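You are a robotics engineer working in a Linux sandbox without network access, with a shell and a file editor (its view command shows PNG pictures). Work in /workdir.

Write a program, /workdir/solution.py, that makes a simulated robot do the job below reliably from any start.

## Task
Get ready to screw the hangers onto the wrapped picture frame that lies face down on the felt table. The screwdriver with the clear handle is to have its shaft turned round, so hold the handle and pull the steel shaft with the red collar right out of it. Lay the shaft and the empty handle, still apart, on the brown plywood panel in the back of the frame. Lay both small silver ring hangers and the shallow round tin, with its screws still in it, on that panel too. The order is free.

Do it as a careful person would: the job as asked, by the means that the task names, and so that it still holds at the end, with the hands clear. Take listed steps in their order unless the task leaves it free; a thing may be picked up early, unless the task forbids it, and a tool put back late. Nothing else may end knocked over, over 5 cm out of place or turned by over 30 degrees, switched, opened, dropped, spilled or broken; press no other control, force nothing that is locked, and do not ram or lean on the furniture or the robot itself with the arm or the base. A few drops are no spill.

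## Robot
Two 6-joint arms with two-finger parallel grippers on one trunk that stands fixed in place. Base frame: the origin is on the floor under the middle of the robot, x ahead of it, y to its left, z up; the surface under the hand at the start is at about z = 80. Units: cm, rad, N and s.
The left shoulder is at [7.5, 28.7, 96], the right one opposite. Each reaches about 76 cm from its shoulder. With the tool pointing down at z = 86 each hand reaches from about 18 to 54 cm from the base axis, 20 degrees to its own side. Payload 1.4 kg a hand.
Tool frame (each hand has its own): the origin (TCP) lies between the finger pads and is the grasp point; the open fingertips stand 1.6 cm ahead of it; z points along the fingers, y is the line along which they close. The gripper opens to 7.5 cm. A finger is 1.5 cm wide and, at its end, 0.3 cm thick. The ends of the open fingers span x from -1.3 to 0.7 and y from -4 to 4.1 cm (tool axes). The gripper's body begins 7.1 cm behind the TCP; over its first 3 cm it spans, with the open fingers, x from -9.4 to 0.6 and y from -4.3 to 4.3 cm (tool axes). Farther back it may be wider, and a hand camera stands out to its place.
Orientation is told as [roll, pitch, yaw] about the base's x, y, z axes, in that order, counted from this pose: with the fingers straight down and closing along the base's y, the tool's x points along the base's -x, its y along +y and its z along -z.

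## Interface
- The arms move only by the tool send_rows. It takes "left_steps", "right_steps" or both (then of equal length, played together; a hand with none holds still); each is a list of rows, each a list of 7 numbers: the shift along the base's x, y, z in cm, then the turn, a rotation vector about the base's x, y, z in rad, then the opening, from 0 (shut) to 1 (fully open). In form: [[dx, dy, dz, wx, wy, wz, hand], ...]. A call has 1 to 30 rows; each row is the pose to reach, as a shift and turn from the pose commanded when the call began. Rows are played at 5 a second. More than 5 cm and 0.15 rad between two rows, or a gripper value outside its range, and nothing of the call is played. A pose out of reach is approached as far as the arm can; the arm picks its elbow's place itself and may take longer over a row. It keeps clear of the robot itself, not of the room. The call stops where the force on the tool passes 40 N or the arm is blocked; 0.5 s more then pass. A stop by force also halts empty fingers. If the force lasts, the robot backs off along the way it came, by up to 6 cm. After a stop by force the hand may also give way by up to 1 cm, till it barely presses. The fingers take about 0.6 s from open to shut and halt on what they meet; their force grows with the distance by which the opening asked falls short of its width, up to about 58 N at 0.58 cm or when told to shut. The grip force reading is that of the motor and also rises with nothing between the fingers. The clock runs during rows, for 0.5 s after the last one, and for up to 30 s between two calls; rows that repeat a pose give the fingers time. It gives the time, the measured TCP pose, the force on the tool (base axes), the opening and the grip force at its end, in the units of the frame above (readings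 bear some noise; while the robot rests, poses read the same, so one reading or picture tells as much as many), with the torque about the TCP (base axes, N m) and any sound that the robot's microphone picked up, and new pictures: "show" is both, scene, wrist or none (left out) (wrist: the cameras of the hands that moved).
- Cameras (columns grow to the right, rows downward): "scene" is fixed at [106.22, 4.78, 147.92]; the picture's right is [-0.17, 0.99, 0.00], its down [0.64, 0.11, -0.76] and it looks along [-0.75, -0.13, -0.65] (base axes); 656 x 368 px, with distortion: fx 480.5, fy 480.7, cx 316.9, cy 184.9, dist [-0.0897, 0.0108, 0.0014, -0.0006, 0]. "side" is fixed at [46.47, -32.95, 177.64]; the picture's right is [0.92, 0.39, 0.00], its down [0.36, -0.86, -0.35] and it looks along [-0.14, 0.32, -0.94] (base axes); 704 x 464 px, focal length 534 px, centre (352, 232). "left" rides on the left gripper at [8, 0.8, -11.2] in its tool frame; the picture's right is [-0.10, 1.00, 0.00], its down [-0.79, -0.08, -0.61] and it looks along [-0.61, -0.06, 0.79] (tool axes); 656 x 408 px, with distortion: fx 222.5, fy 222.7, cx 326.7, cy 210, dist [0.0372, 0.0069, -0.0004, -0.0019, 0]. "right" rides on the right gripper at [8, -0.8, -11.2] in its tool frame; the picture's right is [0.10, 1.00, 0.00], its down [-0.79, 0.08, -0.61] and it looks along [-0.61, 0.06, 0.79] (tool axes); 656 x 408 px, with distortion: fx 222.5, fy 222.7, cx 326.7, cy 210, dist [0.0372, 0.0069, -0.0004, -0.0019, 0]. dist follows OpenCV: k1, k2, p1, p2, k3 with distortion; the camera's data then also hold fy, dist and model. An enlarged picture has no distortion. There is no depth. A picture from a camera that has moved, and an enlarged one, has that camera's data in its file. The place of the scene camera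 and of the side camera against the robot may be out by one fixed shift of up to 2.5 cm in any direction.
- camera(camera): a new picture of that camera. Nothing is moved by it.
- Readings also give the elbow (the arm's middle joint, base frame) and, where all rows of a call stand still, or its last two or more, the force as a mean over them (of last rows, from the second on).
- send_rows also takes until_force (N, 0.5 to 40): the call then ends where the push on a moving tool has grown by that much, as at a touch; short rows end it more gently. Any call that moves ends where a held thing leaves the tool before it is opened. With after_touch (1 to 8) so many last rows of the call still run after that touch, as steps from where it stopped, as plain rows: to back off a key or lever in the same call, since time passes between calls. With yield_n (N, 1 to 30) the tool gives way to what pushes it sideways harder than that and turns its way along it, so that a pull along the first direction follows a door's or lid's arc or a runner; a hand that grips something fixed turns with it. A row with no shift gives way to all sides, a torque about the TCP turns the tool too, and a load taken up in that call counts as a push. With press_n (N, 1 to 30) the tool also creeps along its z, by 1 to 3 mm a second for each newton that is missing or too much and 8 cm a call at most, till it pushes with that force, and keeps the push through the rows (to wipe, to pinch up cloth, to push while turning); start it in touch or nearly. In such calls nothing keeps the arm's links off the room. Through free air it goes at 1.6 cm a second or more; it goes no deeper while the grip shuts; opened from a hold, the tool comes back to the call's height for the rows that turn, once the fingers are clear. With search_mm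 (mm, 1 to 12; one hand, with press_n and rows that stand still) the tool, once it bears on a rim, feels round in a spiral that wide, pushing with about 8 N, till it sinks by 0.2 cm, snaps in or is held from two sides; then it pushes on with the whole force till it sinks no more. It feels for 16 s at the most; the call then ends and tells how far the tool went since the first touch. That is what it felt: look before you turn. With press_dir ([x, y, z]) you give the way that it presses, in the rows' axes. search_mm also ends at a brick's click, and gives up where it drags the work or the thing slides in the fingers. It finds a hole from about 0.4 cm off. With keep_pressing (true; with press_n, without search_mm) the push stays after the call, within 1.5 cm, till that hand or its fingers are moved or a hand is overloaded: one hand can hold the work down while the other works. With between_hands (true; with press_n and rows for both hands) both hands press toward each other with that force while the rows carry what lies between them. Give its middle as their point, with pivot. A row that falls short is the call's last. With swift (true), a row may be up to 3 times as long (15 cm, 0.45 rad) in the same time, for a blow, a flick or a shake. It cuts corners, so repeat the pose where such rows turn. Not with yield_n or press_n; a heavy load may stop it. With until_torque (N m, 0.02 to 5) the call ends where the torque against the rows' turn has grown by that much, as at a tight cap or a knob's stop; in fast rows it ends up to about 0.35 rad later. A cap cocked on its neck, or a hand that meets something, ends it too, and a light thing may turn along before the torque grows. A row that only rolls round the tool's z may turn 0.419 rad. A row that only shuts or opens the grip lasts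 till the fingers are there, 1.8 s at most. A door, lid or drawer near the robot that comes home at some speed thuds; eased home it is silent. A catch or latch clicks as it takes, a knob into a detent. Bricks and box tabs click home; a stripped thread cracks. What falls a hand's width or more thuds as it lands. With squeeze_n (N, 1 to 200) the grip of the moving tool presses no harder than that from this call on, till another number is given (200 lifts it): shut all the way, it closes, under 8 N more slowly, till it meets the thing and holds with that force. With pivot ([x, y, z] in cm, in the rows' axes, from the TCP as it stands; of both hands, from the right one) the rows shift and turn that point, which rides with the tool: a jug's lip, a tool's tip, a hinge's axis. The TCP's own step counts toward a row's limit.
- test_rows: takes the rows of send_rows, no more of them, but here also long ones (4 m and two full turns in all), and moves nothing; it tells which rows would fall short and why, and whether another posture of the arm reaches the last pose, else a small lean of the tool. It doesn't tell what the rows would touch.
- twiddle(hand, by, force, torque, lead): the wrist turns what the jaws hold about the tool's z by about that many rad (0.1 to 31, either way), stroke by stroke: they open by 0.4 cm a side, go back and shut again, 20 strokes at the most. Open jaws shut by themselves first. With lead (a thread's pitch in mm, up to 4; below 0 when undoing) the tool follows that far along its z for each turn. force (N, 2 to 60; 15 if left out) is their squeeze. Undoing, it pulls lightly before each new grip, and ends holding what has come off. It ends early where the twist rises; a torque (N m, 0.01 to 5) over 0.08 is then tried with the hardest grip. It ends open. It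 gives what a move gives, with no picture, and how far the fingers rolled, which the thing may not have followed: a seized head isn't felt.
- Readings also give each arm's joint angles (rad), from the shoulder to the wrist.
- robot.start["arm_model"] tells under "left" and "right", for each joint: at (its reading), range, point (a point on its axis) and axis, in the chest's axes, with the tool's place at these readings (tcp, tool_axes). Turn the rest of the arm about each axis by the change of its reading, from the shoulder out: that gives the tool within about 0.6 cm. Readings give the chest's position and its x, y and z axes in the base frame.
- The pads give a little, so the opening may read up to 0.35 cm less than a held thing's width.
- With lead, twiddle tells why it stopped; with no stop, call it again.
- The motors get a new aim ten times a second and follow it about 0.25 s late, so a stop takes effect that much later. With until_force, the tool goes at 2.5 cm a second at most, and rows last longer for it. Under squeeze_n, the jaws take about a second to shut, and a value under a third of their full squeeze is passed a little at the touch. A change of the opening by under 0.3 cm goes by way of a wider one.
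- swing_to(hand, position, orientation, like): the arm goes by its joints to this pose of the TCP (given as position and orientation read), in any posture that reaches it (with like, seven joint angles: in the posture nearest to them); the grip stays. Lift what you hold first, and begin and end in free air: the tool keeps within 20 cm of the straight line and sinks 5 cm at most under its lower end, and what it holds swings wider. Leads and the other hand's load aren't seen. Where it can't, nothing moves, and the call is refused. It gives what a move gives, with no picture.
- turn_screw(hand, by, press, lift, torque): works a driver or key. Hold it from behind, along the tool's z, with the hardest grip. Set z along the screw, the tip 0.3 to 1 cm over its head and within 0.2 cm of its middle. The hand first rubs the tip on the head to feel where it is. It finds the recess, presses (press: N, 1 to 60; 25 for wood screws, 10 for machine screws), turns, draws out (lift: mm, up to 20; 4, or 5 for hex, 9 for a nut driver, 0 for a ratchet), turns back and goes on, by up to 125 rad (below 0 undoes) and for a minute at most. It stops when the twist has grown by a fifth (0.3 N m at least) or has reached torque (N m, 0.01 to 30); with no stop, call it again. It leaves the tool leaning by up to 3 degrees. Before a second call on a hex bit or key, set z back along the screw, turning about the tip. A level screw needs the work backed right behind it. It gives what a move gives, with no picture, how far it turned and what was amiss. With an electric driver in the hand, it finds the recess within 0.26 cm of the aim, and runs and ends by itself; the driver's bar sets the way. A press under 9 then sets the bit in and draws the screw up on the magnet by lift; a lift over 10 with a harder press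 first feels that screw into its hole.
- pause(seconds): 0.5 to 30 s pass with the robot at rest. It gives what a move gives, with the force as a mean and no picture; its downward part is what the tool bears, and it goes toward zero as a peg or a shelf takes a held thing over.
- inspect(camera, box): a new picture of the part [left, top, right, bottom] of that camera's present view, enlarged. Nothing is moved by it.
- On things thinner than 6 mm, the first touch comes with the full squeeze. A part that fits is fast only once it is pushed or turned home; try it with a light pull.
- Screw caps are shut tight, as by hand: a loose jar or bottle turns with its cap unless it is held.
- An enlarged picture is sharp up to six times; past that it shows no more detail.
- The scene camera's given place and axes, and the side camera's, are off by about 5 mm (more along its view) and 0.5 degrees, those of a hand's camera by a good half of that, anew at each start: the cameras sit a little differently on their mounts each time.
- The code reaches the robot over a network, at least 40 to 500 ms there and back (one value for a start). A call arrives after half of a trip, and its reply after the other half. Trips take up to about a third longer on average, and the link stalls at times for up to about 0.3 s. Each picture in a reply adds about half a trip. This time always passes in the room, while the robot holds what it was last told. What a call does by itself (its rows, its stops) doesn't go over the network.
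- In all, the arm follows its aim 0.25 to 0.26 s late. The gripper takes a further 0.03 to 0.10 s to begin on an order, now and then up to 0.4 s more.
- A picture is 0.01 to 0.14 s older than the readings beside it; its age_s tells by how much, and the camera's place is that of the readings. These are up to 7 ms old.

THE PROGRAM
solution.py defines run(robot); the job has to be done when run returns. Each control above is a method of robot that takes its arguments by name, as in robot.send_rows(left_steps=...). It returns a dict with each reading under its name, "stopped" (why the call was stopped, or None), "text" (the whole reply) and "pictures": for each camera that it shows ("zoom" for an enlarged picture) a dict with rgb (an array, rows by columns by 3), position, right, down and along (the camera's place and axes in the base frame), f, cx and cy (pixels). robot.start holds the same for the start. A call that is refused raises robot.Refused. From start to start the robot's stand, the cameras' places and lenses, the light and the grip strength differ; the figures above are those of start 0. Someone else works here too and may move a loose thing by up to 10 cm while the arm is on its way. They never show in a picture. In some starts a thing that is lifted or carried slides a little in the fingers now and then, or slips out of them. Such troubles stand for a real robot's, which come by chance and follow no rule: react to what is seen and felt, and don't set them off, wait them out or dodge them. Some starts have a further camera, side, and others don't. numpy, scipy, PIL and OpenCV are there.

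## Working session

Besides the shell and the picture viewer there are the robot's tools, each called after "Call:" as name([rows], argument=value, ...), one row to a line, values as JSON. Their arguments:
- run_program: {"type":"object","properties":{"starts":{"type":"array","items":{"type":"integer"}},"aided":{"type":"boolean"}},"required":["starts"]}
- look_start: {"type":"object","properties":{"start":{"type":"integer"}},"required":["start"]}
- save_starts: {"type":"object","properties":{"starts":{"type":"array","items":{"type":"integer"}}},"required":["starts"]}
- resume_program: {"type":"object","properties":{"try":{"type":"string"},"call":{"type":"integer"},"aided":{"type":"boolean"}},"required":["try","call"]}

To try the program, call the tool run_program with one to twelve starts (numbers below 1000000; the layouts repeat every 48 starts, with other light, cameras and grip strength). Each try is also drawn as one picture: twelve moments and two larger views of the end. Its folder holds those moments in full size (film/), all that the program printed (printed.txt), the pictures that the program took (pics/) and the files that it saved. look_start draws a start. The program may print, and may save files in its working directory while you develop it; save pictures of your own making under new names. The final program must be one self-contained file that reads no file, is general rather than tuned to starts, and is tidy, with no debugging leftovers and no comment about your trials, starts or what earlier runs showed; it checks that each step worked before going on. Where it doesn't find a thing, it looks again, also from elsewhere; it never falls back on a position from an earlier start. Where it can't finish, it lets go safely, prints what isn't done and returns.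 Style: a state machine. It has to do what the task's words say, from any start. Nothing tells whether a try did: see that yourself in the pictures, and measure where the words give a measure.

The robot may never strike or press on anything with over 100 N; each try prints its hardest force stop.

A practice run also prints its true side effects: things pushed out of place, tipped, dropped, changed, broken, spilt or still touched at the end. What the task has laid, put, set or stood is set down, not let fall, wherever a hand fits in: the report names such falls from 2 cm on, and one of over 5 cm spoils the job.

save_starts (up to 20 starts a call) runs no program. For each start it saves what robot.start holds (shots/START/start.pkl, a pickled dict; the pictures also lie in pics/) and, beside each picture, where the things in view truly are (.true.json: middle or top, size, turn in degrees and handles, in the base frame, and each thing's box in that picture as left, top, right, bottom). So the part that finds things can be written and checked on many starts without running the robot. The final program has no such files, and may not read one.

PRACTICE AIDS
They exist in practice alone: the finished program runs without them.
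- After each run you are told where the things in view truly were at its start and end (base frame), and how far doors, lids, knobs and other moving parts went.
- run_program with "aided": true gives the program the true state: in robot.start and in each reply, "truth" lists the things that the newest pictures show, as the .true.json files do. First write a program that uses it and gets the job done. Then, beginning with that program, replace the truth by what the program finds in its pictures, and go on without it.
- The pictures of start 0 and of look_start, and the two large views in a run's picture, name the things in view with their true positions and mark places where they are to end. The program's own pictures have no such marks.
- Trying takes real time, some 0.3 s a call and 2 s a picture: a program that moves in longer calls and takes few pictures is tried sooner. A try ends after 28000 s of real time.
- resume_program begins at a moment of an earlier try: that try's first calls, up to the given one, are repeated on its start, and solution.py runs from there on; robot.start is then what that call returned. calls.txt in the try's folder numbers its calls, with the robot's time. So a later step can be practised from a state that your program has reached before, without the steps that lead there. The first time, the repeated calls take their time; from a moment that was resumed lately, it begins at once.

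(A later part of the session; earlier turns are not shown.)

```bash
cd /workdir; cat src/e_scene.py
```

```text
# ---------------------------------------------------------------- the things and where they lie

@dataclass
class Kind:
    """What is known of one sort of thing. Lengths run along the thing's own x."""
    name: str
    rests: list             # for each way in which it can lie: its shape, and where along it to pinch
    sure: tuple             # the score from which a match counts: anywhere, and on the plain panel
    size: float             # reach of the outline from the origin; 0 where a turn changes nothing
    layer: object           # the picture layer in which it stands out as a small patch, or None
    rise: float             # heights of the origin (above 0 for rods only) and of the top when it lies
    top: float
    discs: list             # the footprint, as (x, radius)
    pinch: tuple            # how far the fingertips stay back, to either side and over the ground
    turns: list             # yaws of the hand against the thing, with what each costs
    opening: float
    widths: tuple           # the grip's width when it is held
    squeeze: float
    play: int               # how many of pitch, roll and swing are watched while it is held
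    spot: tuple             # where on the panel it is best laid

    def fits(self, width):
        return self.widths[0] < width < self.widths[1]


def rod_discs(start, end, radius):
    return [(x, radius) for x in np.linspace(start, end, int((end - start) / 1.2) + 2)]


HANDLE_DISCS = rod_discs(BUTT + 1, MOUTH - 1, 1.3)
HANGER_KIND = Kind(
    "hanger", list(zip(HANGERS, (1.15, -0.9, 0.5, 0.0, 0.0))), sure=(0.82, 0.58), size=1.2, layer=SHINE,
    rise=0.0, top=1.6, discs=rod_discs(-0.85, 0.85, 0.85), pinch=(0.25, 0.0, 0.15),
    turns=[(a + b, abs(b) / 10) for a in (0, 180) for b in (0, -15, 15, -30, 30)],
    opening=3.2, widths=(0.08, 2.2), squeeze=20, play=0, spot=(-15.0, -9.0))
TIN_KIND = Kind(
    "tin", [(TIN, 0.0)], sure=(0.66, 0.6), size=0.0, layer=None,
    rise=0.0, top=TIN_HEIGHT, discs=[(0.0, TIN_RADIUS + 0.05)], pinch=(0.3, TIN_RADIUS - 0.05, 0.35),
    turns=[(a, 0) for a in range(0, 360, 15)],
    opening=1.8, widths=(0.05, 0.8), squeeze=200, play=3, spot=(2.0, -7.0))
DRIVER_KIND = Kind(
    "screwdriver", [(DRIVER, -6.7)], sure=(0.66, 0.66), size=5.0, layer=RED,
    rise=1.15, top=2.35, discs=HANDLE_DISCS + rod_discs(-0.3, BLADE - 0.6, 0.8), pinch=(0.0, 0.0, 0.1),
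    turns=[(0, 0)], opening=4.2, widths=(1.7, 2.7), squeeze=200, play=1, spot=(-4.0, -5.0))
HANDLE_KIND = Kind(
    "handle", [(HANDLE, -6.2)], sure=(0.9, 0.7), size=5.0, layer=None,
    rise=HANDLE_RADIUS, top=2.35, discs=HANDLE_DISCS, pinch=(0.0, 0.0, 0.1),
    turns=[(0, 0), (180, 0)], opening=4.2, widths=(1.7, 2.7), squeeze=200, play=0, spot=(-15.0, 6.0))
SHAFT_KIND = Kind(
    "shaft", [(SHAFT, 0.0)], sure=(0.68, 0.68), size=5.0, layer=RED,
    rise=COLLAR_RADIUS, top=1.6, discs=rod_discs(INNER_BLADE + 0.6, BLADE - 0.6, 0.8), pinch=(0.0, 0.0, 0.1),
    turns=[(0, 0), (180, 0)], opening=3.4, widths=(0.2, 1.9), squeeze=200, play=0, spot=(4.0, 6.0))


class Thing:
    def __init__(self, kind):
        self.kind, self.spot = kind, kind.spot
        self.pose = None        # where it is thought to lie; None while it is held
        self.seen = False       # whether the latest look for it bore that out
        self.rest = 0           # which of its kind's rests it lies in
        self.tries = 0

    def discs(self, pose):
        """Centres and radii of the footprint at a pose."""
        x, radii = np.array(self.kind.discs).T
        return pose[0] + x[:, None] * pose[1][:, 0], radii

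    def middle(self):
        return self.discs(self.pose)[0].mean(axis=0)

    def gap(self, points):
        centres, radii = self.discs(self.pose)
        return np.min(spacing(points[..., None, :], centres) - radii, axis=-1)


@dataclass
class Load:
    """A held thing, its pose against the hand, and the hand's pose for laying it down."""
    thing: Thing
    seat: tuple
    berth: tuple = None

    def level(self):
        """The hand's attitude, at yaw 0, in which the thing is level."""
        along, _, up = (DOWN @ self.seat[1]).T
        if self.thing.kind.rise:
            up = np.cross(along, [0, np.sign(along[0]), 0])
        lean, roll = np.degrees([np.arctan2(up[0], up[2]), np.arcsin(up[1])])
        return attitude(0, np.clip(lean, 0, 36), np.clip(roll, -10, 10))

    def body(self):
        """Rows like the gripper's: balls along a rod, or the rim of a flat underside."""
        centres, radii = self.thing.discs(self.seat)
        if self.thing.kind.rise:
            return np.c_[centres, radii, radii]
        spokes = np.array([heading(angle) for angle in range(0, 360, 30)]) @ self.seat[1].T
        rim = (centres[:, None] + radii[:, None, None] * spokes).reshape(-1, 3)
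        return np.c_[rim, np.tile([0.2, 0.0], (len(rim), 1))]

    def examine(self, view, hand):
        """Fits the seat to the holding hand's picture, as the thing may have tilted or slid there."""
        kind, pose = self.thing.kind, compose(hand, self.seat)
        across = hand[1][:, 1]
        ahead = unit(np.cross(across, UP))
        pitch, roll = (np.r_[np.cross(axis, pose[0] - hand[0]), axis] / 7 for axis in (across, ahead))
        freedoms = [pitch, roll, np.r_[ahead, 0, 0, 0]][:kind.play]
        shape = kind.rests[0][0]
        _, before = refine(shape, [view], pose, freedoms, (0.08, 0.04))
        pose, score = refine(shape, [view], pose, freedoms, (0.6, 0.4, 0.3, 0.2, 0.1, 0.1, 0.05), home=pose)
        if score > max(before + 0.1, 0.4):
            self.seat = relative(hand, pose)


def gripper_body(opening):
    """The gripper as rows of (place against TIP, radius, depth below that place)."""
    fingers = [(x, side * (opening / 2 + y), 1.6 - 8.2 * t, 0.1, 0.0)
               for t in (0, 0.1, 0.2, 0.35, 0.6, 1) for x in (0.7, -0.6 - 4.4 * t)
               for y in (0, 0.35 + 3.2 * t) for side in (-1, 1)]
    rest = [(8.0, 0, -11.2, 2.0, 1.8)] + [(x, y, -7.1, 1.0, 0.0) for x in (-9, 0.6) for y in (-4.5, 0, 4.5)]
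    return np.array(fingers + rest) - np.r_[TIP, 0, 0]


def body_of(arm):
    return np.vstack([gripper_body(arm.opening)] + ([arm.load.body()] if arm.load else []))


LEANS = (32, 24, 12, 0)
ROOMY, TIGHT = 1.6, 0.9     # the room that is wanted around a laid thing, and that will do


class Scene:
    """The frame and the things around it; plans where hands and loads can go."""

    def __init__(self, panel):
        self.panel = panel
        self.things = [Thing(kind) for kind in (DRIVER_KIND, TIN_KIND, HANGER_KIND, HANGER_KIND)]
        self.low = np.array([self.at(-FRAME[0], 0)[0] - 2, self.at(0, -FRAME[1])[1] - 42])
        self.high = self.at(*FRAME)[:2]

    def at(self, x, y, z=0.0):
        return self.panel[0] + self.panel[1] @ [x, y, z]

    def inset(self, points, half):
        """How far points lie inside a rectangle around the panel's middle."""
        return np.min(half - np.abs((points - self.panel[0]) @ self.panel[1])[..., :2], axis=-1)

    def ground(self, points, pad=0.0):
        border = np.where(self.inset(points, FRAME) > -pad, FRAME_RISE, 0.0)
        return TABLE + np.where(self.inset(points, PANEL) > pad, PANEL_RISE, border)

    def others(self, thing):
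        return [other for other in self.things if other is not thing and other.pose]

    def margin(self, thing, pose):
        """How far the thing's footprint keeps inside the panel's edge."""
        centres, radii = thing.discs(pose)
        return np.min(self.inset(centres, PANEL) - radii)

    def done(self, thing):
        return thing.seen and thing.kind is not DRIVER_KIND and self.margin(thing, thing.pose) > -0.3

    def laid(self, thing, pose):
        """The pose in which the thing comes to lie if it is put down from the given one."""
        floor = self.ground(thing.discs(pose)[0].mean(axis=0))
        return np.r_[pose[0][:2], floor + thing.kind.rise], turn(np.radians(bearing(pose[1][:, 0])) * UP)

    def track(self, thing, views):
        """Looks for the thing close to where it is thought to lie; tells whether it is there."""
        kind, (place, axes) = thing.kind, thing.pose
        seeds = place + level_grid((-1.2, -1.2), (1.21, 1.21), 0.3, 0.0).reshape(-1, 3)
        yaws = bearing(axes[:, 0]) + (np.linspace(-1, 1, 7) / kind.size * 55 if kind.size else np.zeros(1))
        return self.match(thing, views, seeds, yaws, thing.pose)

    def find(self, thing, views, low, high):
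        """Looks for the thing all over a rectangle of the table; tells whether it was found."""
        kind = thing.kind
        low, high = np.maximum(low, self.low), np.minimum(high, self.high)
        if np.any(high - low < 2):
            return False
        grid = level_grid(low, high, 0.5 if kind.layer is None else 0.15, 0.0)
        grid[..., 2] = self.ground(grid) + kind.rise
        seeds = grid.reshape(-1, 3) if kind.layer is None else blobs(views, grid, kind.layer, int(30 / kind.size))
        yaws = np.arange(0.0, 360.0, max(20 / kind.size, 6) if kind.size else 360)
        return self.match(thing, views, seeds, yaws)

    def match(self, thing, views, seeds, yaws, home=None):
        """Takes the best sure match that does not lie on another thing; its last rest comes first."""
        kind, best, bonus = thing.kind, 0.0, 0.05
        steps, keep, leeway = ((0.25, 0.12, 0.06, 0.03), 2, 0.18) if home else ((0.25, 0.12, 0.06), 8, 0.0)
        for rest in np.roll(range(len(kind.rests)), -thing.rest):
            for pose, score in search(kind.rests[rest][0], views, seeds, yaws, kind.size, steps, keep, home=home):
                centres = thing.discs(pose)[0]
                apart = all(np.mean(other.gap(centres) < 0.2) < 0.4 for other in self.others(thing) if other.seen)
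                least = kind.sure[int(self.margin(thing, pose) > 0.5)] - leeway
                if apart and score > least and score + bonus > best:
                    thing.pose, thing.rest, best = pose, rest, score + bonus
            if best > 0.95:
                break
            bonus = 0.0
        thing.seen = best > 0
        return thing.seen

    def headroom(self, pose, body, pad, ignore=None, floor=TABLE):
        """How far a body that rides with the hand stays over all that lies under it."""
        points, pads = pose[0] + body[:, :3] @ pose[1].T, body[:, 3] + pad
        below = np.maximum(self.ground(points, pads), floor)
        for other in self.others(ignore):
            top = other.pose[0][2] - other.kind.rise + other.kind.top
            below = np.where(other.gap(points) < pads, np.maximum(below, top), below)
        return np.min(points[:, 2] - body[:, 4] - below)

    def route(self, arm, goal):
        """Poses up, across and down to the goal: over the frame's height, and only just so with a load."""
        start, body, clearance = arm.pose(), body_of(arm), 1.3 if arm.load else 3.5
        way = twist_between(start, goal)
        steps = np.arange(int(max(np.linalg.norm(way[:2]) / 2, np.linalg.norm(way[3:]) / 0.1)) + 2)
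        poses = [shifted(start, share * way) for share in steps / steps[-1]]
        z = np.array([pose[0][2] for pose in poses])
        least = z + [max(0, clearance - self.headroom(pose, body, 1.4, floor=TABLE + FRAME_RISE)) for pose in poses]
        heights = np.max(least - np.abs(steps[:, None] - steps), axis=1)
        return [arm.within_reach(pose) for pose in [*map(raised, poses, heights - z), goal]]

    def holds(self, thing, arm):
        """The poses in which this arm can pinch the thing, the best first."""
        kind, (place, axes) = thing.kind, thing.pose
        back, aside, height = kind.pinch
        point, floor = place + kind.rests[thing.rest][1] * axes[:, 0], place[2] - kind.rise
        natural = bearing(point - arm.kinematics.base)
        rolls = range(-35, 36, 5) if kind.rise else [0]
        ways = [(cost + abs(wrap(yaw - natural)) / 40 + abs(roll) / 8 + (LEANS[0] - lean) / 6, yaw, lean, roll, side)
                for yaw, cost in ((bearing(axes[:, 0]) + a, cost) for a, cost in kind.turns)
                for lean in LEANS for roll in rolls for side in ((-1, 1) if aside else (0,))]
        body = gripper_body(kind.opening)
        for _, yaw, lean, roll, side in sorted(ways):
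            z = height + (kind.rise + 0.2) * abs(np.sin(np.radians(roll)))
            across = side * aside + (kind.rise - z) * np.tan(np.radians(roll))
            tip = np.r_[point[:2], floor + z] - back * heading(yaw) + across * heading(yaw + 90)
            pose = tip, attitude(yaw, lean, roll)
            if arm.reaches(pose, 1.2) and arm.reaches(raised(pose, 5), 0.5) \
                    and self.headroom(pose, body, 0.25, thing) > -0.6:
                yield pose

    def berth(self, arm, load, least=TIGHT):
        """The pose in which this arm lays its load on the panel with that much room around it, or None."""
        thing, level = load.thing, load.level()
        centres, radii = thing.discs(compose((np.zeros(3), level), load.seat))
        height = max(0.1, thing.kind.rise - centres[:, 2].min())
        tips = self.panel[0] + level_grid(-PANEL, PANEL, 0.75, height).reshape(-1, 3) @ self.panel[1].T
        tips = tips[spacing(tips, arm.kinematics.base) < 66]
        offsets = np.tile([0.0, -15, 15, -30, 30], len(tips))
        tips = np.repeat(tips, 5, axis=0)
        yaws = np.array([bearing(v) for v in tips - arm.kinematics.base]) + offsets
        points = tips[:, None] + centres @ turn(np.radians(yaws)[:, None] * UP).transpose(0, 2, 1)
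        gaps = [self.inset(points, PANEL) + 0.4] + [other.gap(points) for other in self.others(thing)]
        room = np.min(np.min(gaps, axis=0) - radii, axis=1)
        costs = spacing(points.mean(axis=1), self.at(*thing.spot)) + 12 * np.maximum(0, 2 - room) + abs(offsets) / 20
        body = gripper_body(thing.kind.opening)
        for k in np.argsort(costs):
            pose = tips[k], turn(np.radians(yaws[k]) * UP) @ level
            if room[k] > least and arm.reaches(pose, 1.2) and self.headroom(pose, body, 0.6, thing) > -0.1:
                return pose
        return None
```

```bash
cd /workdir; cat src/f_job.py
```

```text
# ---------------------------------------------------------------- the job

REST = {"left": ((22, 30, 102), (0, 15)), "right": ((24, -36, 101), (0, 15))}
SURVEY = {      # places and attitudes from which the hand cameras overlook the table
    "left": [((42, 4, 92), (0, 15, -40)), ((42, -4, 93), (-75, 20, 15)), ((40, 2, 95), (-50, 15)),
             ((40, 16, 98), (0, 5))],
    "right": [((33, -32, 97), (-15, 5)), ((44, -28, 95), (40, 10)), ((52, -18, 93), (90, 15, -15)),
              ((46, -14, 94), (0, 10)), ((38, -12, 94), (-10, 15, 35)), ((36, -12, 98), (20, 5)),
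              ((37, 2, 95), (50, 15))]}
SPARE_SPOT = (9.0, -2.0)    # a part of the panel that is in nothing's way
LEG = 9                     # poses of a route after which a load is checked
MOST_TRIES, MOST_STATES = 10, 400


class Job:
    """The state machine: every state is a method that returns the next state, or None at the end."""

    def __init__(self, robot):
        self.link = Link(robot)
        chest = np.array(robot.start["chest position"])
        self.calibration = Calibration({hand: Kinematics(robot.start["arm_model"][hand], chest) for hand in HANDS})
        self.arms = self.left, self.right = [Arm(self.link, hand, self.calibration) for hand in HANDS]
        self.views = [arm.view_of(robot.start["pictures"][arm.hand]) for arm in self.arms]
        self.surveys = 0
        self.scene = None
        self.arm = self.thing = None    # the working arm and what it works on
        self.hold = self.berth = None   # the planned pinch, against the thing, and the pose for laying it
        self.collar = None              # the shaft's pose in the held screwdriver
        self.loosened = False           # whether the shaft has left its catch

    def run(self):
        state = self.survey
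        try:
            for _ in range(MOST_STATES):
                state = state()
                if state is None:
                    break
        except self.link.robot.Refused as refusal:
            print("The robot refused a call:", refusal)
        self.finish()

    # ---- movements that several states use

    def travel(self, arm, goal):
        """Takes an empty hand to a pose, over all that lies on the table."""
        arm.bias = np.zeros(6)
        arm.move(*self.scene.route(arm, goal) if self.scene else [goal])

    def rest(self, arm):
        place, angles = REST[arm.hand]
        if not arm.load and np.linalg.norm(arm.pose()[0] - place) > 3:
            self.travel(arm, (np.array(place, float), attitude(*angles)))

    def use(self, arm):
        """Makes this the working arm and gets the other one out of its way."""
        self.arm = arm
        self.rest(self.left if arm is self.right else self.right)

    def by_nearness(self, point):
        return sorted(self.arms, key=lambda arm: spacing(point, arm.kinematics.base))

    def turn_of(self, thing):
        """Missing things come first, then the screwdriver, then what the left arm can least help with."""
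        distance = spacing(thing.middle(), self.left.kinematics.base) if thing.seen else 0.0
        return thing.seen, thing.kind is not DRIVER_KIND, -distance

    def overlook(self, point, height, swing=0.0):
        """Pictures of the surroundings of a point: one, from as near as an arm can get, or none."""
        arm = self.by_nearness(point)[0]
        natural = bearing(point - arm.kinematics.base)
        above = np.r_[point[:2], self.scene.ground(point) + height]
        for back in range(3, 30, 3):
            for lean in (5, 15, 25, 32):
                pose = above - back * heading(natural), attitude(natural + swing, lean)
                if arm.reaches(pose):
                    self.use(arm)
                    self.travel(arm, pose)
                    return [arm.look()]
        return []

    def sight(self):
        """Whether the working hand sees its thing about where it is thought to lie."""
        return self.scene.track(self.thing, [self.arm.look()])

    def holding(self, stop):
        """Whether the working hand still has its load after a move; notes how the load now sits."""
        arm, kind = self.arm, self.thing.kind
        if stop:
            arm.grip(0, kind.squeeze, 3)
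        if arm.has_load() and kind.play:
            arm.load.examine(arm.look(learn=False), arm.pose())
        return arm.has_load()

    def haul(self, goal, go_on, arrive):
        """One leg of the loaded hand's way to a goal; returns the state that follows."""
        self.arm.bias = np.zeros(6)
        route = self.scene.route(self.arm, goal)
        if not self.holding(self.arm.move(*route[:LEG], speed=1.5)):
            return self.lost
        return go_on if spacing(self.arm.pose()[0], goal[0]) > 2.5 or len(route) > LEG else arrive

    # ---- states: getting to know the table

    def survey(self):
        """Pictures from both hands; the felt in them shows where the hands really are."""
        if self.surveys == 3:
            return None
        shift = self.surveys * np.array([-1.5, -2.0, 1.0])
        self.surveys += 1
        for arm in self.arms:
            self.use(arm)
            for place, angles in SURVEY[arm.hand]:
                arm.move((place + shift, attitude(*angles)))
                self.views.append(arm.look(learn=False))
        tied = self.calibration.build(self.views)
        return self.find_panel if all(tied.count(hand) >= 3 for hand in HANDS) else self.survey

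    def find_panel(self):
        seeds = level_grid((30, -10), (66, 40), 2, TABLE + PANEL_RISE).reshape(-1, 3)
        matches = search(PLYWOOD, self.views, seeds, np.arange(-40, 41, 8.0), 15, (1, 0.5, 0.25, 0.12), 2, 0.35)
        if not matches or matches[0][1] < 0.45:
            return self.survey
        self.scene = Scene(matches[0][0])
        return self.find_things

    def find_things(self):
        """First places for all things, and the fingertips' true seats, seen against the panel."""
        scene, views = self.scene, [view for view in self.views if view.hand == "right"]
        for thing in scene.things:
            scene.find(thing, views, scene.low, scene.at(FRAME[0], 2 - FRAME[1])[:2])
        for arm in self.arms:
            arm.tip = self.calibration.fingertip(arm.hand)
        self.travel(self.right, (scene.at(-10, -7, 7), attitude(50, 25)))
        self.right.measure_fingertips()
        return self.choose

    def choose(self):
        """What is held is laid down first; then comes the next thing that is not on the panel."""
        for arm in self.arms:
            if arm.load:
                self.use(arm)
                self.thing = arm.load.thing
                return self.carry
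        waiting = [thing for thing in self.scene.things if thing.tries < MOST_TRIES and not self.scene.done(thing)]
        if not waiting:
            return self.review
        self.thing = min(waiting, key=self.turn_of)
        self.thing.tries += 1
        return self.plan if self.thing.seen else self.seek

    def seek(self):
        """Looks for a missing thing: around its last place first, then over the whole table."""
        scene, thing = self.scene, self.thing
        stops = [scene.at(x, y) for y in (-52, -38, -24, -10, 5) for x in (-10, 6)]
        if thing.pose:
            last = thing.middle()
            around = [last + 7 * heading(angle) for angle in (180, 270, 0, 90)]
            stops = [last, *around] + sorted(stops, key=lambda stop: spacing(stop, last))
        for stop in stops:
            middle = np.clip(stop[:2], scene.low + 8, scene.high - 8)
            views = self.overlook(np.r_[middle, TABLE], 11.0, 25.0 * (thing.tries % 3 - 1))
            if scene.find(thing, views, middle - 14, middle + 14):
                return self.choose
        thing.tries += 3
        return self.choose

    # ---- states: moving one thing

    def plan(self):
        """Picks the arm and the pinch from which the thing can also be laid on the panel."""
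        scene, thing = self.scene, self.thing
        arms = [self.right] if thing.kind is DRIVER_KIND else self.by_nearness(thing.middle())
        holds = [(arm, pose) for arm in arms for pose in islice(scene.holds(thing, arm), 12)]
        for room, (arm, pose) in product((ROOMY, TIGHT), holds):
            self.berth = scene.berth(arm, Load(thing, relative(pose, thing.pose)), room)
            if self.berth or thing.kind is DRIVER_KIND:
                self.use(arm)
                self.hold = relative(thing.pose, pose)
                return self.approach
        if holds and any(map(scene.done, scene.others(thing))):
            return self.make_room
        thing.seen = False
        return self.choose

    def make_room(self):
        """No free place is in reach: what lies nearest to the thing's best spot is laid farther off."""
        spot = self.scene.at(*self.thing.spot)
        self.thing = min(filter(self.scene.done, self.scene.others(self.thing)), key=lambda other: other.gap(spot))
        self.thing.spot = SPARE_SPOT
        return self.plan

    def approach(self):
        """Hovers over the thing and checks that it lies as the plan has it."""
        thing = self.thing
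        planned, rest = thing.pose, thing.rest
        self.arm.opening = thing.kind.opening
        self.travel(self.arm, raised(compose(planned, self.hold), 4.0))
        agrees = self.sight() and thing.rest == rest and spacing(planned[0], thing.pose[0]) < 1.0
        return self.grasp if agrees else self.choose

    def grasp(self):
        """Goes down around the thing, checks it once more between the fingers and shuts them."""
        arm, thing, kind = self.arm, self.thing, self.thing.kind
        goal = compose(thing.pose, self.hold)
        ahead = 0.3 if kind.rise else 1.0
        arm.settle(raised(goal, kind.top + 0.8), 0.28, heed=(ahead, 1, 0.35))
        if arm.move(goal, speed=0.7) or not self.sight():
            return self.back_off
        if arm.settle(compose(thing.pose, self.hold), 0.25, heed=(ahead, 1, 1)) > 0.7:
            return self.back_off
        seat = relative(arm.pose(), thing.pose)
        if not kind.fits(arm.grip(0, kind.squeeze, 3)):
            return self.back_off
        arm.load, thing.pose, thing.seen = Load(thing, seat, self.berth), None, False
        return self.lift

    def back_off(self):
        """Opens and draws back; the thing is then looked for anew."""
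        self.arm.grip(self.thing.kind.opening, steps=3)
        self.arm.withdraw(5.0)
        self.thing.seen = False
        return self.choose

    def lift(self):
        if not self.holding(self.arm.move(raised(self.arm.pose(), 2.0), speed=0.7)):
            return self.lost
        return self.present if self.thing.kind is DRIVER_KIND else self.carry

    def lost(self):
        """The load is gone: it is to be sought below where the hand is."""
        arm, thing = self.arm, self.thing
        thing.pose, arm.load = self.scene.laid(thing, compose(arm.pose(), arm.load.seat)), None
        return self.back_off

    def carry(self):
        load = self.arm.load
        load.berth = self.scene.berth(self.arm, load) or load.berth
        return self.haul(raised(load.berth, 1.2), self.carry, self.set_down) if load.berth else self.put_aside

    def put_aside(self):
        """The load is to be laid down right where it is."""
        pose = self.arm.pose()
        self.arm.load.berth = raised(pose, -self.scene.headroom(pose, body_of(self.arm), 0.0))
        return self.set_down

    def set_down(self):
        """Lowers the load till it bears, opens slowly and looks at the result."""
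        arm, thing, berth = self.arm, self.thing, self.arm.load.berth
        arm.settle(raised(berth, 1.2), 0.4, heed=(1, 1, 0.35))
        arm.move(raised(berth, -0.25), speed=0.4)
        if arm.pose()[0][2] > berth[0][2] + 0.3:
            arm.move(raised(berth, -0.25), speed=0.3)
        thing.pose, arm.load = self.scene.laid(thing, compose(arm.pose(), arm.load.seat)), None
        arm.grip(arm.width + 0.7, steps=3)
        arm.grip(min(arm.width + 1.0, thing.kind.opening), steps=2)
        arm.withdraw(5.0)
        self.sight()
        return self.choose

    # ---- states: taking the screwdriver apart

    def present(self):
        """The right hand holds the screwdriver low over the panel, rolled to make room for the left."""
        load = self.right.load
        axes = attitude(8, 0, 45) @ DOWN @ load.level()
        return self.haul((self.scene.at(-4.3, -4.2, 3.9) - axes @ load.seat[0], axes), self.present, self.eye_collar)

    def steel_hold(self, short=0.0):
        """The left hand's pose on the steel in front of the collar, or that far short of it."""
        place, axis = self.collar[0], self.collar[1][:, 0]
        axes = turn(np.cross(heading(bearing(axis)), axis)) @ attitude(bearing(axis), 15, -45)
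        inward = unit(axes[:, 2] - axis * (axes[:, 2] @ axis))
        return place + 2.6 * axis + (1.2 - short) * inward, axes

    def eye_collar(self):
        """The left hand looks at the collar from two sides, wherever along the axis it now sits."""
        left, right = self.left, self.right
        self.thing.tries += 1
        self.collar = place, axes = compose(right.pose(), right.load.seat)
        left.opening = FULL_OPENING
        self.travel(left, (self.scene.at(-4, 3, 11), attitude(0, 15)))
        left.measure_fingertips()
        views = [left.look(learn=False)]
        left.opening = 3.2
        left.move(self.steel_hold(9.0), self.steel_hold(5.0))
        views.append(left.look(learn=False))
        freedoms = [np.r_[way, 0, 0, 0] for way in axes.T] + [np.r_[0, 0, 0, way / 12] for way in axes.T[1:]]
        steps = 0.5, 0.4, 0.3, 0.2, 0.2, 0.1, 0.1, 0.05
        collar, score = max((refine(COLLAR, views, (place + out * axes[:, 0], axes), freedoms, steps)
                             for out in np.arange(-1.5, 7, 1.5)), key=lambda fit: fit[1])
        if right.has_load() and score > 0.55 and self.thing.tries < MOST_TRIES:
            self.collar = collar
            return self.pinch_steel
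        if self.loosened and score <= 0.55:
            return self.part
        self.use(right)
        return self.put_aside if right.has_load() else self.lost

    def pinch_steel(self):
        left = self.left
        left.move(self.steel_hold(3.0), speed=1.0)
        left.move(self.steel_hold(), speed=0.8)
        left.settle(self.steel_hold(), 0.3)
        seat = relative(left.pose(), self.collar)
        if not 0.25 < left.grip(0, steps=3) < 0.9:
            return self.release_steel
        left.load = Load(Thing(SHAFT_KIND), seat)
        return self.pull

    def release_steel(self):
        self.left.load = None
        self.left.grip(3.2, steps=3)
        self.left.withdraw(5.0)
        return self.eye_collar

    def pull(self):
        """The hands part along the shaft till they are farther apart than it sticks in the handle."""
        left, right, axis = self.left, self.right, self.collar[1][:, 0]
        start = (left.reading[0] - right.reading[0]) @ axis
        steps = np.outer([0.8, 1.6, 2.4], np.r_[axis, 0, 0, 0, 0])
        for _ in range(8):
            if self.link.send(left_steps=steps.tolist(), right_steps=(-0.25 * steps).tolist()):
                left.grip(0, steps=3)
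            self.loosened |= "pop" in self.link.readings["text"]
            if not (left.has_load() and right.has_load()):
                break
            if (left.reading[0] - right.reading[0]) @ axis - start > MOUTH - INNER_BLADE + 3:
                return self.part
        if right.has_load() or not left.has_load():
            return self.release_steel
        return self.part if self.loosened else self.hand_over

    def hand_over(self):
        """The handle has slipped off with the shaft still fast in it: the left hand lays both down."""
        self.right.load, self.left.load.thing = None, self.thing
        self.right.grip(DRIVER_KIND.opening)
        self.right.withdraw(5.0)
        self.use(self.left)
        return self.put_aside

    def part(self):
        """From here on there are two things; one that its hand has lost lies somewhere below."""
        self.scene.things[:1] = parts = Thing(SHAFT_KIND), Thing(HANDLE_KIND)
        for arm, thing in zip(self.arms, parts):
            if arm.has_load():
                arm.load = Load(thing, arm.load.seat)
            else:
                thing.pose, arm.load = self.scene.laid(thing, self.collar), None
                arm.withdraw(4.0)
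        return self.choose

    # ---- states: the end

    def review(self):
        """A last look at every thing on the panel; one that is not there any more is taken up again."""
        scene, views = self.scene, []
        laid = list(filter(scene.done, scene.things))
        for thing in laid:
            if not scene.track(thing, views):
                views = self.overlook(thing.middle(), 9.0)
                scene.track(thing, views)
        return None if all(map(scene.done, laid)) else self.choose

    def finish(self):
        """Lays down whatever is still held, takes the hands away and tells how things stand."""
        for arm in self.arms:
            if arm.load:
                self.arm, self.thing = arm, arm.load.thing
                self.put_aside()
                self.set_down()
            self.rest(arm)
        if self.scene is None:
            print("Not done: the frame was not found, and nothing was moved.")
            return
        undone = [thing.kind.name for thing in self.scene.things if not self.scene.done(thing)]
        print("Not done: " + ", ".join(undone) if undone else "Done.")


def run(robot):
    Job(robot).run()
```

```bash
cd /workdir; cat src/b_view.py src/c_shapes.py
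```

```text
# ---------------------------------------------------------------- pictures

class View:
    """One hand camera picture, with the best known pose of the tool that carried it."""

    def __init__(self, picture, hand, reading, opening):
        self.rgb = np.ascontiguousarray(picture["rgb"][..., :3])
        self.hand, self.reading = hand, reading
        self.lens = np.array([[picture["f"], 0, picture["cx"] - 0.5],
                              [0, picture.get("fy", picture["f"]), picture["cy"] - 0.5], [0, 0, 1.0]])
        self.dist = np.array(picture.get("dist", np.zeros(5)), float)
        axes = Rotation.from_matrix(np.array([picture[k] for k in ("right", "down", "along")]).T)
        self.mount = (reading[1].T @ (np.array(picture["position"]) - reading[0]),
                      reading[1].T @ axes.as_matrix())
        self.place(reading)
        self.clear = self.beside_gripper(opening)
        self.layers = None

    def place(self, pose):
        self.pose = pose
        self.eye, self.axes = pose[0] + pose[1] @ self.mount[0], pose[1] @ self.mount[1]

    def project(self, points):
        """Pixels of points; points that the lens cannot see land far outside the picture."""
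        q = (points - self.eye) @ self.axes
        depth = np.maximum(q[..., 2], 1e-3)
        x, y = q[..., 0] / depth, q[..., 1] / depth
        seen = x * x + y * y < 6.0
        x, y = np.where(seen, x, 2.4), np.where(seen, y, 2.4)
        r2 = x * x + y * y
        k1, k2, p1, p2, k3 = self.dist
        gain = 1 + r2 * (k1 + r2 * (k2 + r2 * k3))
        u = x * gain + 2 * p1 * x * y + p2 * (r2 + 2 * x * x)
        v = y * gain + 2 * p2 * x * y + p1 * (r2 + 2 * y * y)
        return np.stack([u * self.lens[0, 0] + self.lens[0, 2], v * self.lens[1, 1] + self.lens[1, 2]], -1)

    def rays(self, pixels):
        flat = cv2.undistortPoints(np.asarray(pixels, float).reshape(-1, 1, 2), self.lens, self.dist)
        return np.c_[flat[:, 0], np.ones(len(flat))] @ self.axes.T

    def on_plane(self, pixels, z):
        rays = self.rays(pixels)
        return self.eye + rays * ((z - self.eye[2]) / rays[:, 2])[:, None]

    def beside_gripper(self, opening):
        """Mask of the pixels that the gripper itself leaves free."""
        mask = np.ones(self.rgb.shape[:2], np.uint8)
        parts = [[(x, y, z) for x in (-9.0, 0.9) for y in (-5.0, 5.0) for z in (-6.3, -10.0)]]
        for s in (-1, 1):
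            inner = opening / 2 - 0.35
            parts.append([(x, s * (inner + y), 2.0) for x in (-1.2, 0.9) for y in (0, 1.0)]
                         + [(x, s * (inner + y), z) for x in (-5.0, 1.0) for y in (0, 3.8) for z in (-6.6, -8.5)])
        for part in parts:
            corners = self.project(self.pose[0] + np.array(part) @ self.pose[1].T)
            cv2.fillConvexPoly(mask, cv2.convexHull(corners.astype(np.int32)), 0)
        mask[:3], mask[-2:], mask[:, :2], mask[:, -2:] = 0, 0, 0, 0
        return mask

    def grain(self, points):
        """The length that a pixel covers on a level surface at these points."""
        offset = points - self.eye
        distance = np.linalg.norm(offset, axis=-1)
        return (offset @ self.axes[:, 2]) / self.lens[0, 0] * np.sqrt(distance / np.abs(offset[..., 2]))

    def sample(self, image, points):
        """The image's values at an array of points (rows x columns x 3), and where they count."""
        pixels = self.project(points).astype(np.float32)
        return (cv2.remap(image, pixels, None, cv2.INTER_LINEAR),
                cv2.remap(self.clear, pixels, None, cv2.INTER_NEAREST) > 0)


def level_grid(low, high, step, z):
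    x, y = np.meshgrid(np.arange(low[0], high[0], step), np.arange(low[1], high[1], step), indexing="ij")
    return np.stack([x, y, np.full(x.shape, float(z))], -1)


def warmth(rgb):
    """High on wood and orange film, near zero on felt and steel."""
    logs = np.log(rgb.astype(np.float32) + 12)
    return logs[..., 0] - logs[..., 2]


# ---------------------------------------------------------------- calibration on the felt

def felt_features(view):
    """Specks of the felt: their pixels and descriptors, taken from a top-down warp."""
    step = 0.07
    centre = view.eye + 8 * heading(bearing(view.axes[:, 2]))
    radius = min(30.0, 8 + 1.5 * (view.eye[2] - TABLE))
    grid = level_grid(centre - radius, centre + radius, step, TABLE)
    image, seen = view.sample(view.rgb, grid)
    grey = np.log(cv2.cvtColor(image, cv2.COLOR_RGB2GRAY).astype(np.float32) + 8)
    grey = np.clip((grey - cv2.GaussianBlur(grey, (0, 0), 10)) * 200 + 100, 0, 255).astype(np.uint8)
    usable = seen & (view.grain(grid) < 0.24) & (warmth(cv2.blur(image, (9, 9))) < 0.4)
    mask = cv2.erode(usable.astype(np.uint8), np.ones((11, 11), np.uint8))
    keys, descriptors = cv2.SIFT_create(contrastThreshold=0.015).detectAndCompute(grey, mask)
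    if len(keys) < 10:
        return np.zeros((0, 2)), np.zeros((0, 128), np.float32)
    best = np.argsort([-k.response for k in keys])[:2500]
    spots = np.array([keys[i].pt[::-1] for i in best]) - 0.25
    return view.project(grid[0, 0] + np.c_[spots * step, np.zeros(len(spots))]), descriptors[best]


def match_specks(spots_a, marks_a, spots_b, marks_b, radius):
    """Index pairs of specks that look alike, lie near each other and agree on one plane."""
    none = np.zeros(0, int), np.zeros(0, int)
    if min(len(spots_a), len(spots_b)) < 20:
        return none
    near = cKDTree(spots_a[:, :2]).sparse_distance_matrix(
        cKDTree(spots_b[:, :2]), radius, output_type="ndarray")
    allowed = np.zeros((len(spots_a), len(spots_b)), np.uint8)
    allowed[near["i"], near["j"]] = 1
    pairs = [(m.queryIdx, m.trainIdx) for m in cv2.BFMatcher().match(marks_a, marks_b, allowed)
             if m.distance < 240]
    if len(pairs) < 25:
        return none
    a, b = np.array(pairs).T
    _, fits = cv2.findHomography(spots_a[a, :2], spots_b[b, :2], cv2.USAC_MAGSAC, 0.12, maxIters=10000)
    if fits is None or fits.sum() < 25:
        return none
    return a[fits.ravel() > 0], b[fits.ravel() > 0]


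class Calibration:
    """Learns how the true tool poses differ from the readings by watching the felt.

    Per arm the error is linear in joint offsets, joint sag, the camera's seat and the arm's seat.
    """

    PRIOR = np.r_[[0.015] * 3, [0.04] * 3, [0.01] * 6, [0.3] * 3, [0.015] * 3, [0.1] * 3, [0.002] * 3]
    NOISE = np.r_[[0.07] * 3, [0.002] * 3]

    def __init__(self, kinematics):
        self.kinematics = kinematics
        self.weights = {hand: np.zeros(len(self.PRIOR)) for hand in HANDS}
        self.lift = 0.0
        self.fixes = []
        self.spots, self.marks = np.zeros((0, 3)), np.zeros((0, 128), np.float32)

    def basis(self, hand, pose):
        jacobian = self.kinematics[hand].solve(pose)[1]
        seat = np.eye(6)
        seat[:3, 3:] = np.cross(np.eye(3), pose[0] - self.kinematics[hand].base).T
        return np.hstack([jacobian, jacobian * jacobian[2] / 30, np.kron(np.eye(2), pose[1]), seat]) * self.PRIOR

    def error(self, hand, reading):
        return self.basis(hand, reading) @ self.weights[hand] + np.r_[0, 0, self.lift, 0, 0, 0]

    def refit(self, free_map=False):
        """Least squares over all fixes; returns the shift, turn and scale that the map is off by."""
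        n = len(self.PRIOR)
        rows, errors = [], []
        for hand, reading, pose in self.fixes:
            row = np.zeros((6, 2 * n + 5))
            row[:, HANDS.index(hand) * n:][:, :n] = self.basis(hand, reading)
            row[2, 2 * n] = 0.5
            if free_map:
                arm = pose[0] - TABLE * UP
                row[:, -4:] = np.array([[10, 0, 0, 0, 0, 0], [0, 10, 0, 0, 0, 0],
                                        [*np.cross(UP, arm), *UP], [*arm, 0, 0, 0]]).T
            rows.append(row / self.NOISE[:, None])
            errors.append(twist_between(reading, pose) / self.NOISE)
        rows, errors = np.vstack(rows), np.concatenate(errors)
        trust = np.ones(len(errors))
        for _ in range(4):
            x = np.linalg.solve((rows.T * trust) @ rows + np.eye(2 * n + 5), (rows.T * trust) @ errors)
            trust = 1 / (1 + ((errors - rows @ x) / 3) ** 2)
        self.weights = {hand: x[i * n:(i + 1) * n] for i, hand in enumerate(HANDS)}
        self.lift = 0.5 * x[2 * n]
        return np.r_[10 * x[-4:-2], 0], x[-2], x[-1]

    def build(self, views):
        """Bundle adjustment of the survey; returns the hands whose pictures tied in."""
        found = [felt_features(view) for view in views]
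        spots = [v.on_plane(f[0], TABLE) if len(f[0]) else np.zeros((0, 3)) for v, f in zip(views, found)]
        ties = []
        for i in range(len(views)):
            for j in range(i):
                a, b = match_specks(spots[i], found[i][1], spots[j], found[j][1], 7.0)
                if len(a):
                    some = np.random.default_rng(0).permutation(len(a))[:60]
                    ties.append((i, j, found[i][0][a[some]], found[j][0][b[some]]))
        ties = self.adjust(views, ties)
        tied = sorted({k for tie in ties for k in tie[:2]})
        if not tied:
            return []
        for _ in range(3):
            self.fixes = [(views[k].hand, views[k].reading, views[k].pose) for k in tied]
            shift, spin, scale = self.refit(free_map=True)
            for view in (views[k] for k in tied):
                eye = TABLE * UP + turn(-spin * UP) @ (view.eye - TABLE * UP) / (1 + scale) - shift
                axes = turn(-spin * UP) @ view.pose[1]
                view.place((eye - axes @ view.mount[0], axes))
        self.fixes = [(views[k].hand, views[k].reading, views[k].pose) for k in tied]
        self.refit()
        for k, view in enumerate(views):
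            if k not in tied:
                view.place(shifted(view.reading, self.error(view.hand, view.reading)))
        self.spots = np.vstack([views[k].on_plane(found[k][0], TABLE) for k in tied])
        self.marks = np.vstack([found[k][1] for k in tied])
        return [views[k].hand for k in tied]

    @staticmethod
    def adjust(views, ties):
        """Moves the views till the tied specks coincide; returns the ties that then hold."""
        def misfit(tie, twists):
            i, j, pixels_i, pixels_j = tie
            views[i].place(shifted(views[i].reading, twists[:6]))
            views[j].place(shifted(views[j].reading, twists[6:]))
            return np.r_[views[j].project(views[i].on_plane(pixels_i, TABLE)) - pixels_j,
                         views[i].project(views[j].on_plane(pixels_j, TABLE)) - pixels_i].ravel()

        x = np.zeros(6 * len(views))
        pull = np.tile(np.r_[[1 / 1.5] * 3, [1 / 0.08] * 3], len(views)) ** 2
        for soft in (30, 10, 3, 1, 0.5, 0.5, 0.5):
            normal, gradient, sizes = np.diag(pull), pull * x, []
            for tie in ties:
                at = np.r_[6 * tie[0]:6 * tie[0] + 6, 6 * tie[1]:6 * tie[1] + 6]
                gap = misfit(tie, x[at])
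                slope = np.array([misfit(tie, x[at] + d) - gap for d in 1e-5 * np.eye(12)]) / 1e-5
                weighted = slope * (4 / (1 + (gap / soft) ** 2))
                normal[np.ix_(at, at)] += weighted @ slope.T
                gradient[at] += weighted @ gap
                sizes.append(np.median(np.abs(gap)))
            x -= np.linalg.solve(normal, gradient)
        for k, view in enumerate(views):
            view.place(shifted(view.reading, x[6 * k:6 * k + 6]))
        return [tie for tie, size in zip(ties, sizes) if size < 0.7]

    def locate(self, view, learn=True):
        """Places a new view by the error model and, where it shows felt, by the specks."""
        guess = shifted(view.reading, self.error(view.hand, view.reading))
        view.place(guess)
        if not learn or not len(self.spots):
            return False
        pixels, marks = felt_features(view)
        if not len(pixels):
            return False
        a, b = match_specks(view.on_plane(pixels, TABLE), marks, self.spots, self.marks, 1.5)
        if len(a) < 50:
            return False

        def misfit(twist):
            view.place(shifted(guess, twist))
            return np.r_[(view.project(self.spots[b]) - pixels[a]).ravel(), 0.3 * twist / self.NOISE]

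        twist = least_squares(misfit, np.zeros(6), loss="soft_l1", f_scale=0.5, x_scale=self.NOISE).x
        if np.max(np.abs(twist / self.NOISE)) > 15:
            view.place(guess)
            return False
        view.place(shifted(guess, twist))
        self.fixes.append((view.hand, view.reading, view.pose))
        self.refit()
        return True

    def fingertip(self, hand):
        """Where TIP lies against the camera, going by the camera's fitted seat."""
        return TIP - (self.weights[hand] * self.PRIOR)[12:15]


# ---------------------------------------------------------------- shapes and finding them

SHINE, RED, PALE, WOOD = range(4)   # picture layers for steel, the collar, the panel, the frame
PANEL = np.array([17.0, 12.0])      # half sizes of the plywood panel and of the whole frame
FRAME = np.array([24.9, 20.2])
PANEL_RISE, FRAME_RISE = 2.1, 2.6   # their heights over the felt
TIN_RADIUS, TIN_HEIGHT = 4.1, 1.4
HANDLE_RADIUS, COLLAR_RADIUS = 1.17, 0.78
BUTT, MOUTH, BLADE, INNER_BLADE = -10.1, -1.1, 7.2, -7.6    # along the driver, from the collar


def layers(view):
    if view.layers is None:
        r, g, b = cv2.split(np.log(cv2.GaussianBlur(view.rgb.astype(np.float32), (0, 0), 0.6) + 10))
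        view.layers = np.dstack([b - 1.5 * np.maximum(r - b - 0.3, 0), r - g, b - g, r])
    return view.layers


def flat_edge(points, outward, weight, contrast, layer=SHINE, reach=9.0):
    """Outline points of a flat part that is brighter than its ground."""
    points = np.asarray(points, float)
    rest = np.tile([0, 0, weight / len(points), contrast, layer, reach], (len(points), 1))
    return np.c_[points, np.broadcast_to(outward, points.shape), rest]


def arc_edge(centre, radius, start, end, count, weight, contrast, hole=False):
    spokes = np.array([heading(a) for a in start + (np.arange(count) + 0.5) * (end - start) / count])
    return flat_edge(centre + radius * spokes, -spokes if hole else spokes, weight, contrast,
                     reach=radius if hole else 9.0)


def rod_edges(a, b, radius, count, weight, contrast, layer=SHINE):
    """Both flanks of a round rod from a to b."""
    a, b = np.array(a, float), np.array(b, float)
    points = a + (np.arange(count)[:, None] + 0.5) / count * (b - a)
    return np.array([[*p, *unit(b - a), side, radius, weight / count / 2, contrast, layer, 9.0]
                     for p in points for side in (-1, 1)])


class Shape:
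    """A thing's outline as 3-D edge samples, to be laid over pictures."""

    def __init__(self, *edges):
        self.table = np.vstack(edges).astype(np.float32)

    def lying(self, up, length):
        """The shape at rest on z = 0 with this side up, centred, and with its length along x."""
        up = unit(np.array(up, float))
        across = unit(np.cross(up, length))
        axes = np.array([np.cross(across, up), across, up])
        points, ways = self.table[:, :3] @ axes.T, self.table[:, 3:6] @ axes.T
        low, high = points.min(axis=0), points.max(axis=0)
        return Shape(np.c_[points - np.r_[(low + high)[:2] / 2, low[2] - 0.1], ways, self.table[:, 6:]])

    def score(self, views, places, axes, slack, home=None):
        """For each pose, how well the outline meets edges in the views: 1 fully, 0 not at all.

        With a home, the pose that is expected, each centimetre away from it costs a little.
        """
        side, radius, weight, contrast, layer, reach = self.table[:, 6:].T
        weight = weight / weight.sum()
        turned = axes.transpose(0, 2, 1)
        points = places[:, None] + self.table[:, :3] @ turned
        ways = self.table[:, 3:6] @ turned
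        total, seen, sharpest, fullest = (np.zeros(len(places)) for _ in range(4))
        for view in views:
            flank = np.cross(ways, points - view.eye)
            flank *= (side / (np.linalg.norm(flank, axis=-1) + 1e-9))[..., None]
            outward = np.where(side[:, None] == 0, ways, flank)
            grain = np.abs(view.grain(places)) + 1e-3
            step = np.minimum(np.maximum(slack, 1.3 * grain[:, None]), reach)
            inside = np.where(side == 0, -step, np.maximum(radius - step, 0))
            a, free_a = view.sample(layers(view), points + outward * inside[..., None])
            b, free_b = view.sample(layers(view), points + outward * (radius + step)[..., None])
            rise = (a - b)[:, np.arange(len(layer)), layer.astype(int)]
            free = (free_a & free_b) * weight
            trust = 1 / (grain**2 + 0.1**2)
            total += trust * np.sum(free * np.tanh(rise / contrast), axis=1)
            seen += trust * free.sum(axis=1)
            sharpest = np.maximum(sharpest, trust * (free.sum(axis=1) > 0.1))
            fullest = np.maximum(fullest, free.sum(axis=1))
        scores = total / np.maximum(seen, 0.7 * sharpest + 1e-9) * np.minimum(1, fullest / 0.4)
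        if home:
            scores -= 0.07 * np.linalg.norm(points - home[0] - self.table[:, :3] @ home[1].T, axis=-1).mean(axis=1)
        return scores


def hanger_shapes():
    """The hanger's ring stands at a fixed angle: it rests on its plate, its ring, its ends or a side."""
    hole, along = np.array([-0.45, 0, 0.1]), np.linspace(0.05, 0.9, 4)
    edges = [arc_edge(hole, 0.68, 60, 300, 12, 3, 0.2), arc_edge(hole, 0.2, 0, 360, 6, 0.7, 0.2, hole=True)]
    for s in (-1, 1):
        edges.append(flat_edge([(x, 0.56 * s, 0.1) for x in along], [0, s, 0], 1, 0.2))
        edges.append(rod_edges((1.1, 0.6 * s, 0.26), (1.55, 0.68 * s, 0.9), 0.11, 3, 0.8, 0.3))
        edges.append(rod_edges((1.55, 0.68 * s, 0.9), (1.93, 0, 1.33), 0.11, 3, 0.9, 0.3))
    ups = (0, 0, 1), (-0.79, 0, 0.61), (0.37, 0, -0.93), (0, 1, 0.13), (0, -1, 0.13)
    return [Shape(*edges).lying(up, (0.93, 0, 0.37)) for up in ups]


def driver_shapes():
    def rod(a, b, *rest):
        return rod_edges((a, 0, 0), (b, 0, 0), *rest)

    def dome(x, way, radius, weight, contrast, layer=SHINE):
        return np.array([[x, 0, 0, *heading(90 + a), -way, radius, weight / 3, contrast, layer, 9.0]
                         for a in (-30, 0, 30)])

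    collar = [rod(-0.9, 1.0, COLLAR_RADIUS, 4, 2, 0.3, RED), rod(1.6, 6.2, 0.29, 8, 2, 0.25),
              dome(0.5, 1, COLLAR_RADIUS, 0.6, 0.3, RED), dome(-0.4, -1, COLLAR_RADIUS, 0.4, 0.3, RED)]
    grip = [rod(-9.2, -3.9, HANDLE_RADIUS, 10, 2, 0.15), rod(-1.8, -1.2, HANDLE_RADIUS, 1, 0.3, 0.15),
            dome(BUTT + 1.05, -1, 1.1, 1, 0.15)]
    return (Shape(*collar, *grip), Shape(*collar, rod(-6.6, -1.8, 0.29, 8, 2, 0.25)),
            Shape(*grip, dome(MOUTH - 0.9, 1, 1.05, 0.5, 0.15)), Shape(*collar))


def panel_shape():
    along = np.linspace(-0.9, 0.9, 10)
    edges = []
    for (x, y), z, weight, layer in ((PANEL, 0.2, 2, PALE), (FRAME, 0.3, 1, WOOD)):
        for s in (-1, 1):
            edges.append(flat_edge([(x * t, y * s, z) for t in along], [0, s, 0], weight, 0.3, layer))
            edges.append(flat_edge([(x * s, y * t, z) for t in along], [s, 0, 0], weight, 0.3, layer))
    return Shape(*edges)


def refine(shape, views, pose, freedoms, steps, slack=0.0, home=None):
    """Pattern search from a pose along the given twists; returns the best pose and its score."""
    count = len(freedoms)
    taps = np.linspace(-2, 2, 5) if count <= 3 else np.linspace(-1, 1, 3)
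    moves = np.stack(np.meshgrid(*[taps] * count), -1).reshape(-1, count)
    moves = moves[np.argsort(np.abs(moves).sum(axis=1))] @ np.array(freedoms, float)
    for step in steps:
        places, axes = pose[0] + step * moves[:, :3], turn(step * moves[:, 3:]) @ pose[1]
        scores = shape.score(views, places, axes, max(slack, step), home)
        best = int(np.argmax(scores))
        pose = places[best], axes[best]
    return pose, float(scores[best])


def search(shape, views, seeds, yaws, size, steps, keep, slack=0.0, home=None):
    """The best level poses of a shape, grown from seed places and yaws, best first."""
    if not len(seeds):
        return []
    places = np.repeat(seeds, len(yaws), axis=0)
    axes = np.tile(turn(np.radians(yaws)[:, None] * UP), (len(seeds), 1, 1))
    scores = np.concatenate([shape.score(views, places[i:i + 4000], axes[i:i + 4000], max(slack, steps[0]), home)
                             for i in range(0, len(places), 4000)])
    freedoms = [[1, 0, 0, 0, 0, 0], [0, 1, 0, 0, 0, 0]] + ([[0, 0, 0, 0, 0, 1 / size]] if size else [])
    found = []
    for _ in range(keep):
        best = int(np.argmax(scores))
        if scores[best] < 0.05:
            break
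        found.append(refine(shape, views, (places[best], axes[best]), freedoms, steps, slack, home))
        alike = axes[:, :, 0] @ axes[best, :, 0] > 0.5
        scores[alike & (np.linalg.norm(places - places[best], axis=1) < 1.5)] = -1
    return sorted(found, key=lambda entry: -entry[1])


def blobs(views, grid, layer, count):
    """Places on a grid, and close around them, where small patches stand out in a layer."""
    total, trust = np.zeros(grid.shape[:2]), np.full(grid.shape[:2], 1e-9)
    step = grid[1, 0, 0] - grid[0, 0, 0]
    disc = cv2.getStructuringElement(cv2.MORPH_ELLIPSE, (int(1.2 / step) * 2 + 1,) * 2)
    for view in views:
        image, seen = view.sample(layers(view), grid)
        image = np.where(seen, cv2.blur(image[..., layer], (2, 2)), np.float32(9))
        weight = seen / (view.grain(grid) ** 2 + 0.1**2) ** 2
        total += weight * np.minimum(cv2.morphologyEx(image, cv2.MORPH_TOPHAT, disc), 0.7)
        trust += weight
    mean = cv2.GaussianBlur((total / trust).astype(np.float32), (0, 0), 0.45 / step)
    tops = (mean >= cv2.dilate(mean, disc)) & (mean > 0.05)
    around = level_grid((-0.5, -0.5), (0.51, 0.51), 0.25, 0.0).reshape(-1, 3)
    return (grid[tops][np.argsort(-mean[tops])[:count], None] + around).reshape(-1, 3)


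HANGERS = hanger_shapes()
DRIVER, SHAFT, HANDLE, COLLAR = driver_shapes()
TIN = Shape(arc_edge(TIN_HEIGHT * UP, TIN_RADIUS + 0.03, 0, 360, 36, 1, 0.25))
PLYWOOD = panel_shape()


def find_fingertips(view, opening):
    """The point TIP as the camera really sees it, from the fingers against wood; or None."""
    smooth = cv2.GaussianBlur(view.rgb, (0, 0), 1.0)
    woody = warmth(smooth) + np.log(smooth[..., 0] + 12.0)
    reach = int(0.07 * view.lens[0, 0])
    corners = []
    for s in (-1, 1):
        guess = view.project(view.pose[0] + view.pose[1] @ (TIP + [0, s * (opening + TIP_THICKNESS) / 2, 0]))
        left, top = np.maximum(guess.astype(int) - reach, 0)
        patch = woody[top:top + int(2.5 * reach), left:left + 2 * reach]
        finger, wood = np.percentile(patch, [4, 55])
        _, labels, stats, _ = cv2.connectedComponentsWithStats((patch < (finger + wood) / 2).astype(np.uint8))
        if wood - finger < 0.35:
            return None
        rows, columns = np.nonzero(labels == 1 + np.argmax(stats[1:, cv2.CC_STAT_AREA]))
        end = rows <= rows.min() + 0.005 * view.lens[0, 0]
        corners.append((left + columns[end].mean(), top + rows.min()))
    a, b = view.rays(corners) @ view.pose[1]
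    near, far = np.linalg.lstsq(np.c_[-a, b], np.array([0, opening + TIP_THICKNESS, 0]), rcond=None)[0]
    return view.mount[0] + (near * a + far * b) / 2
```

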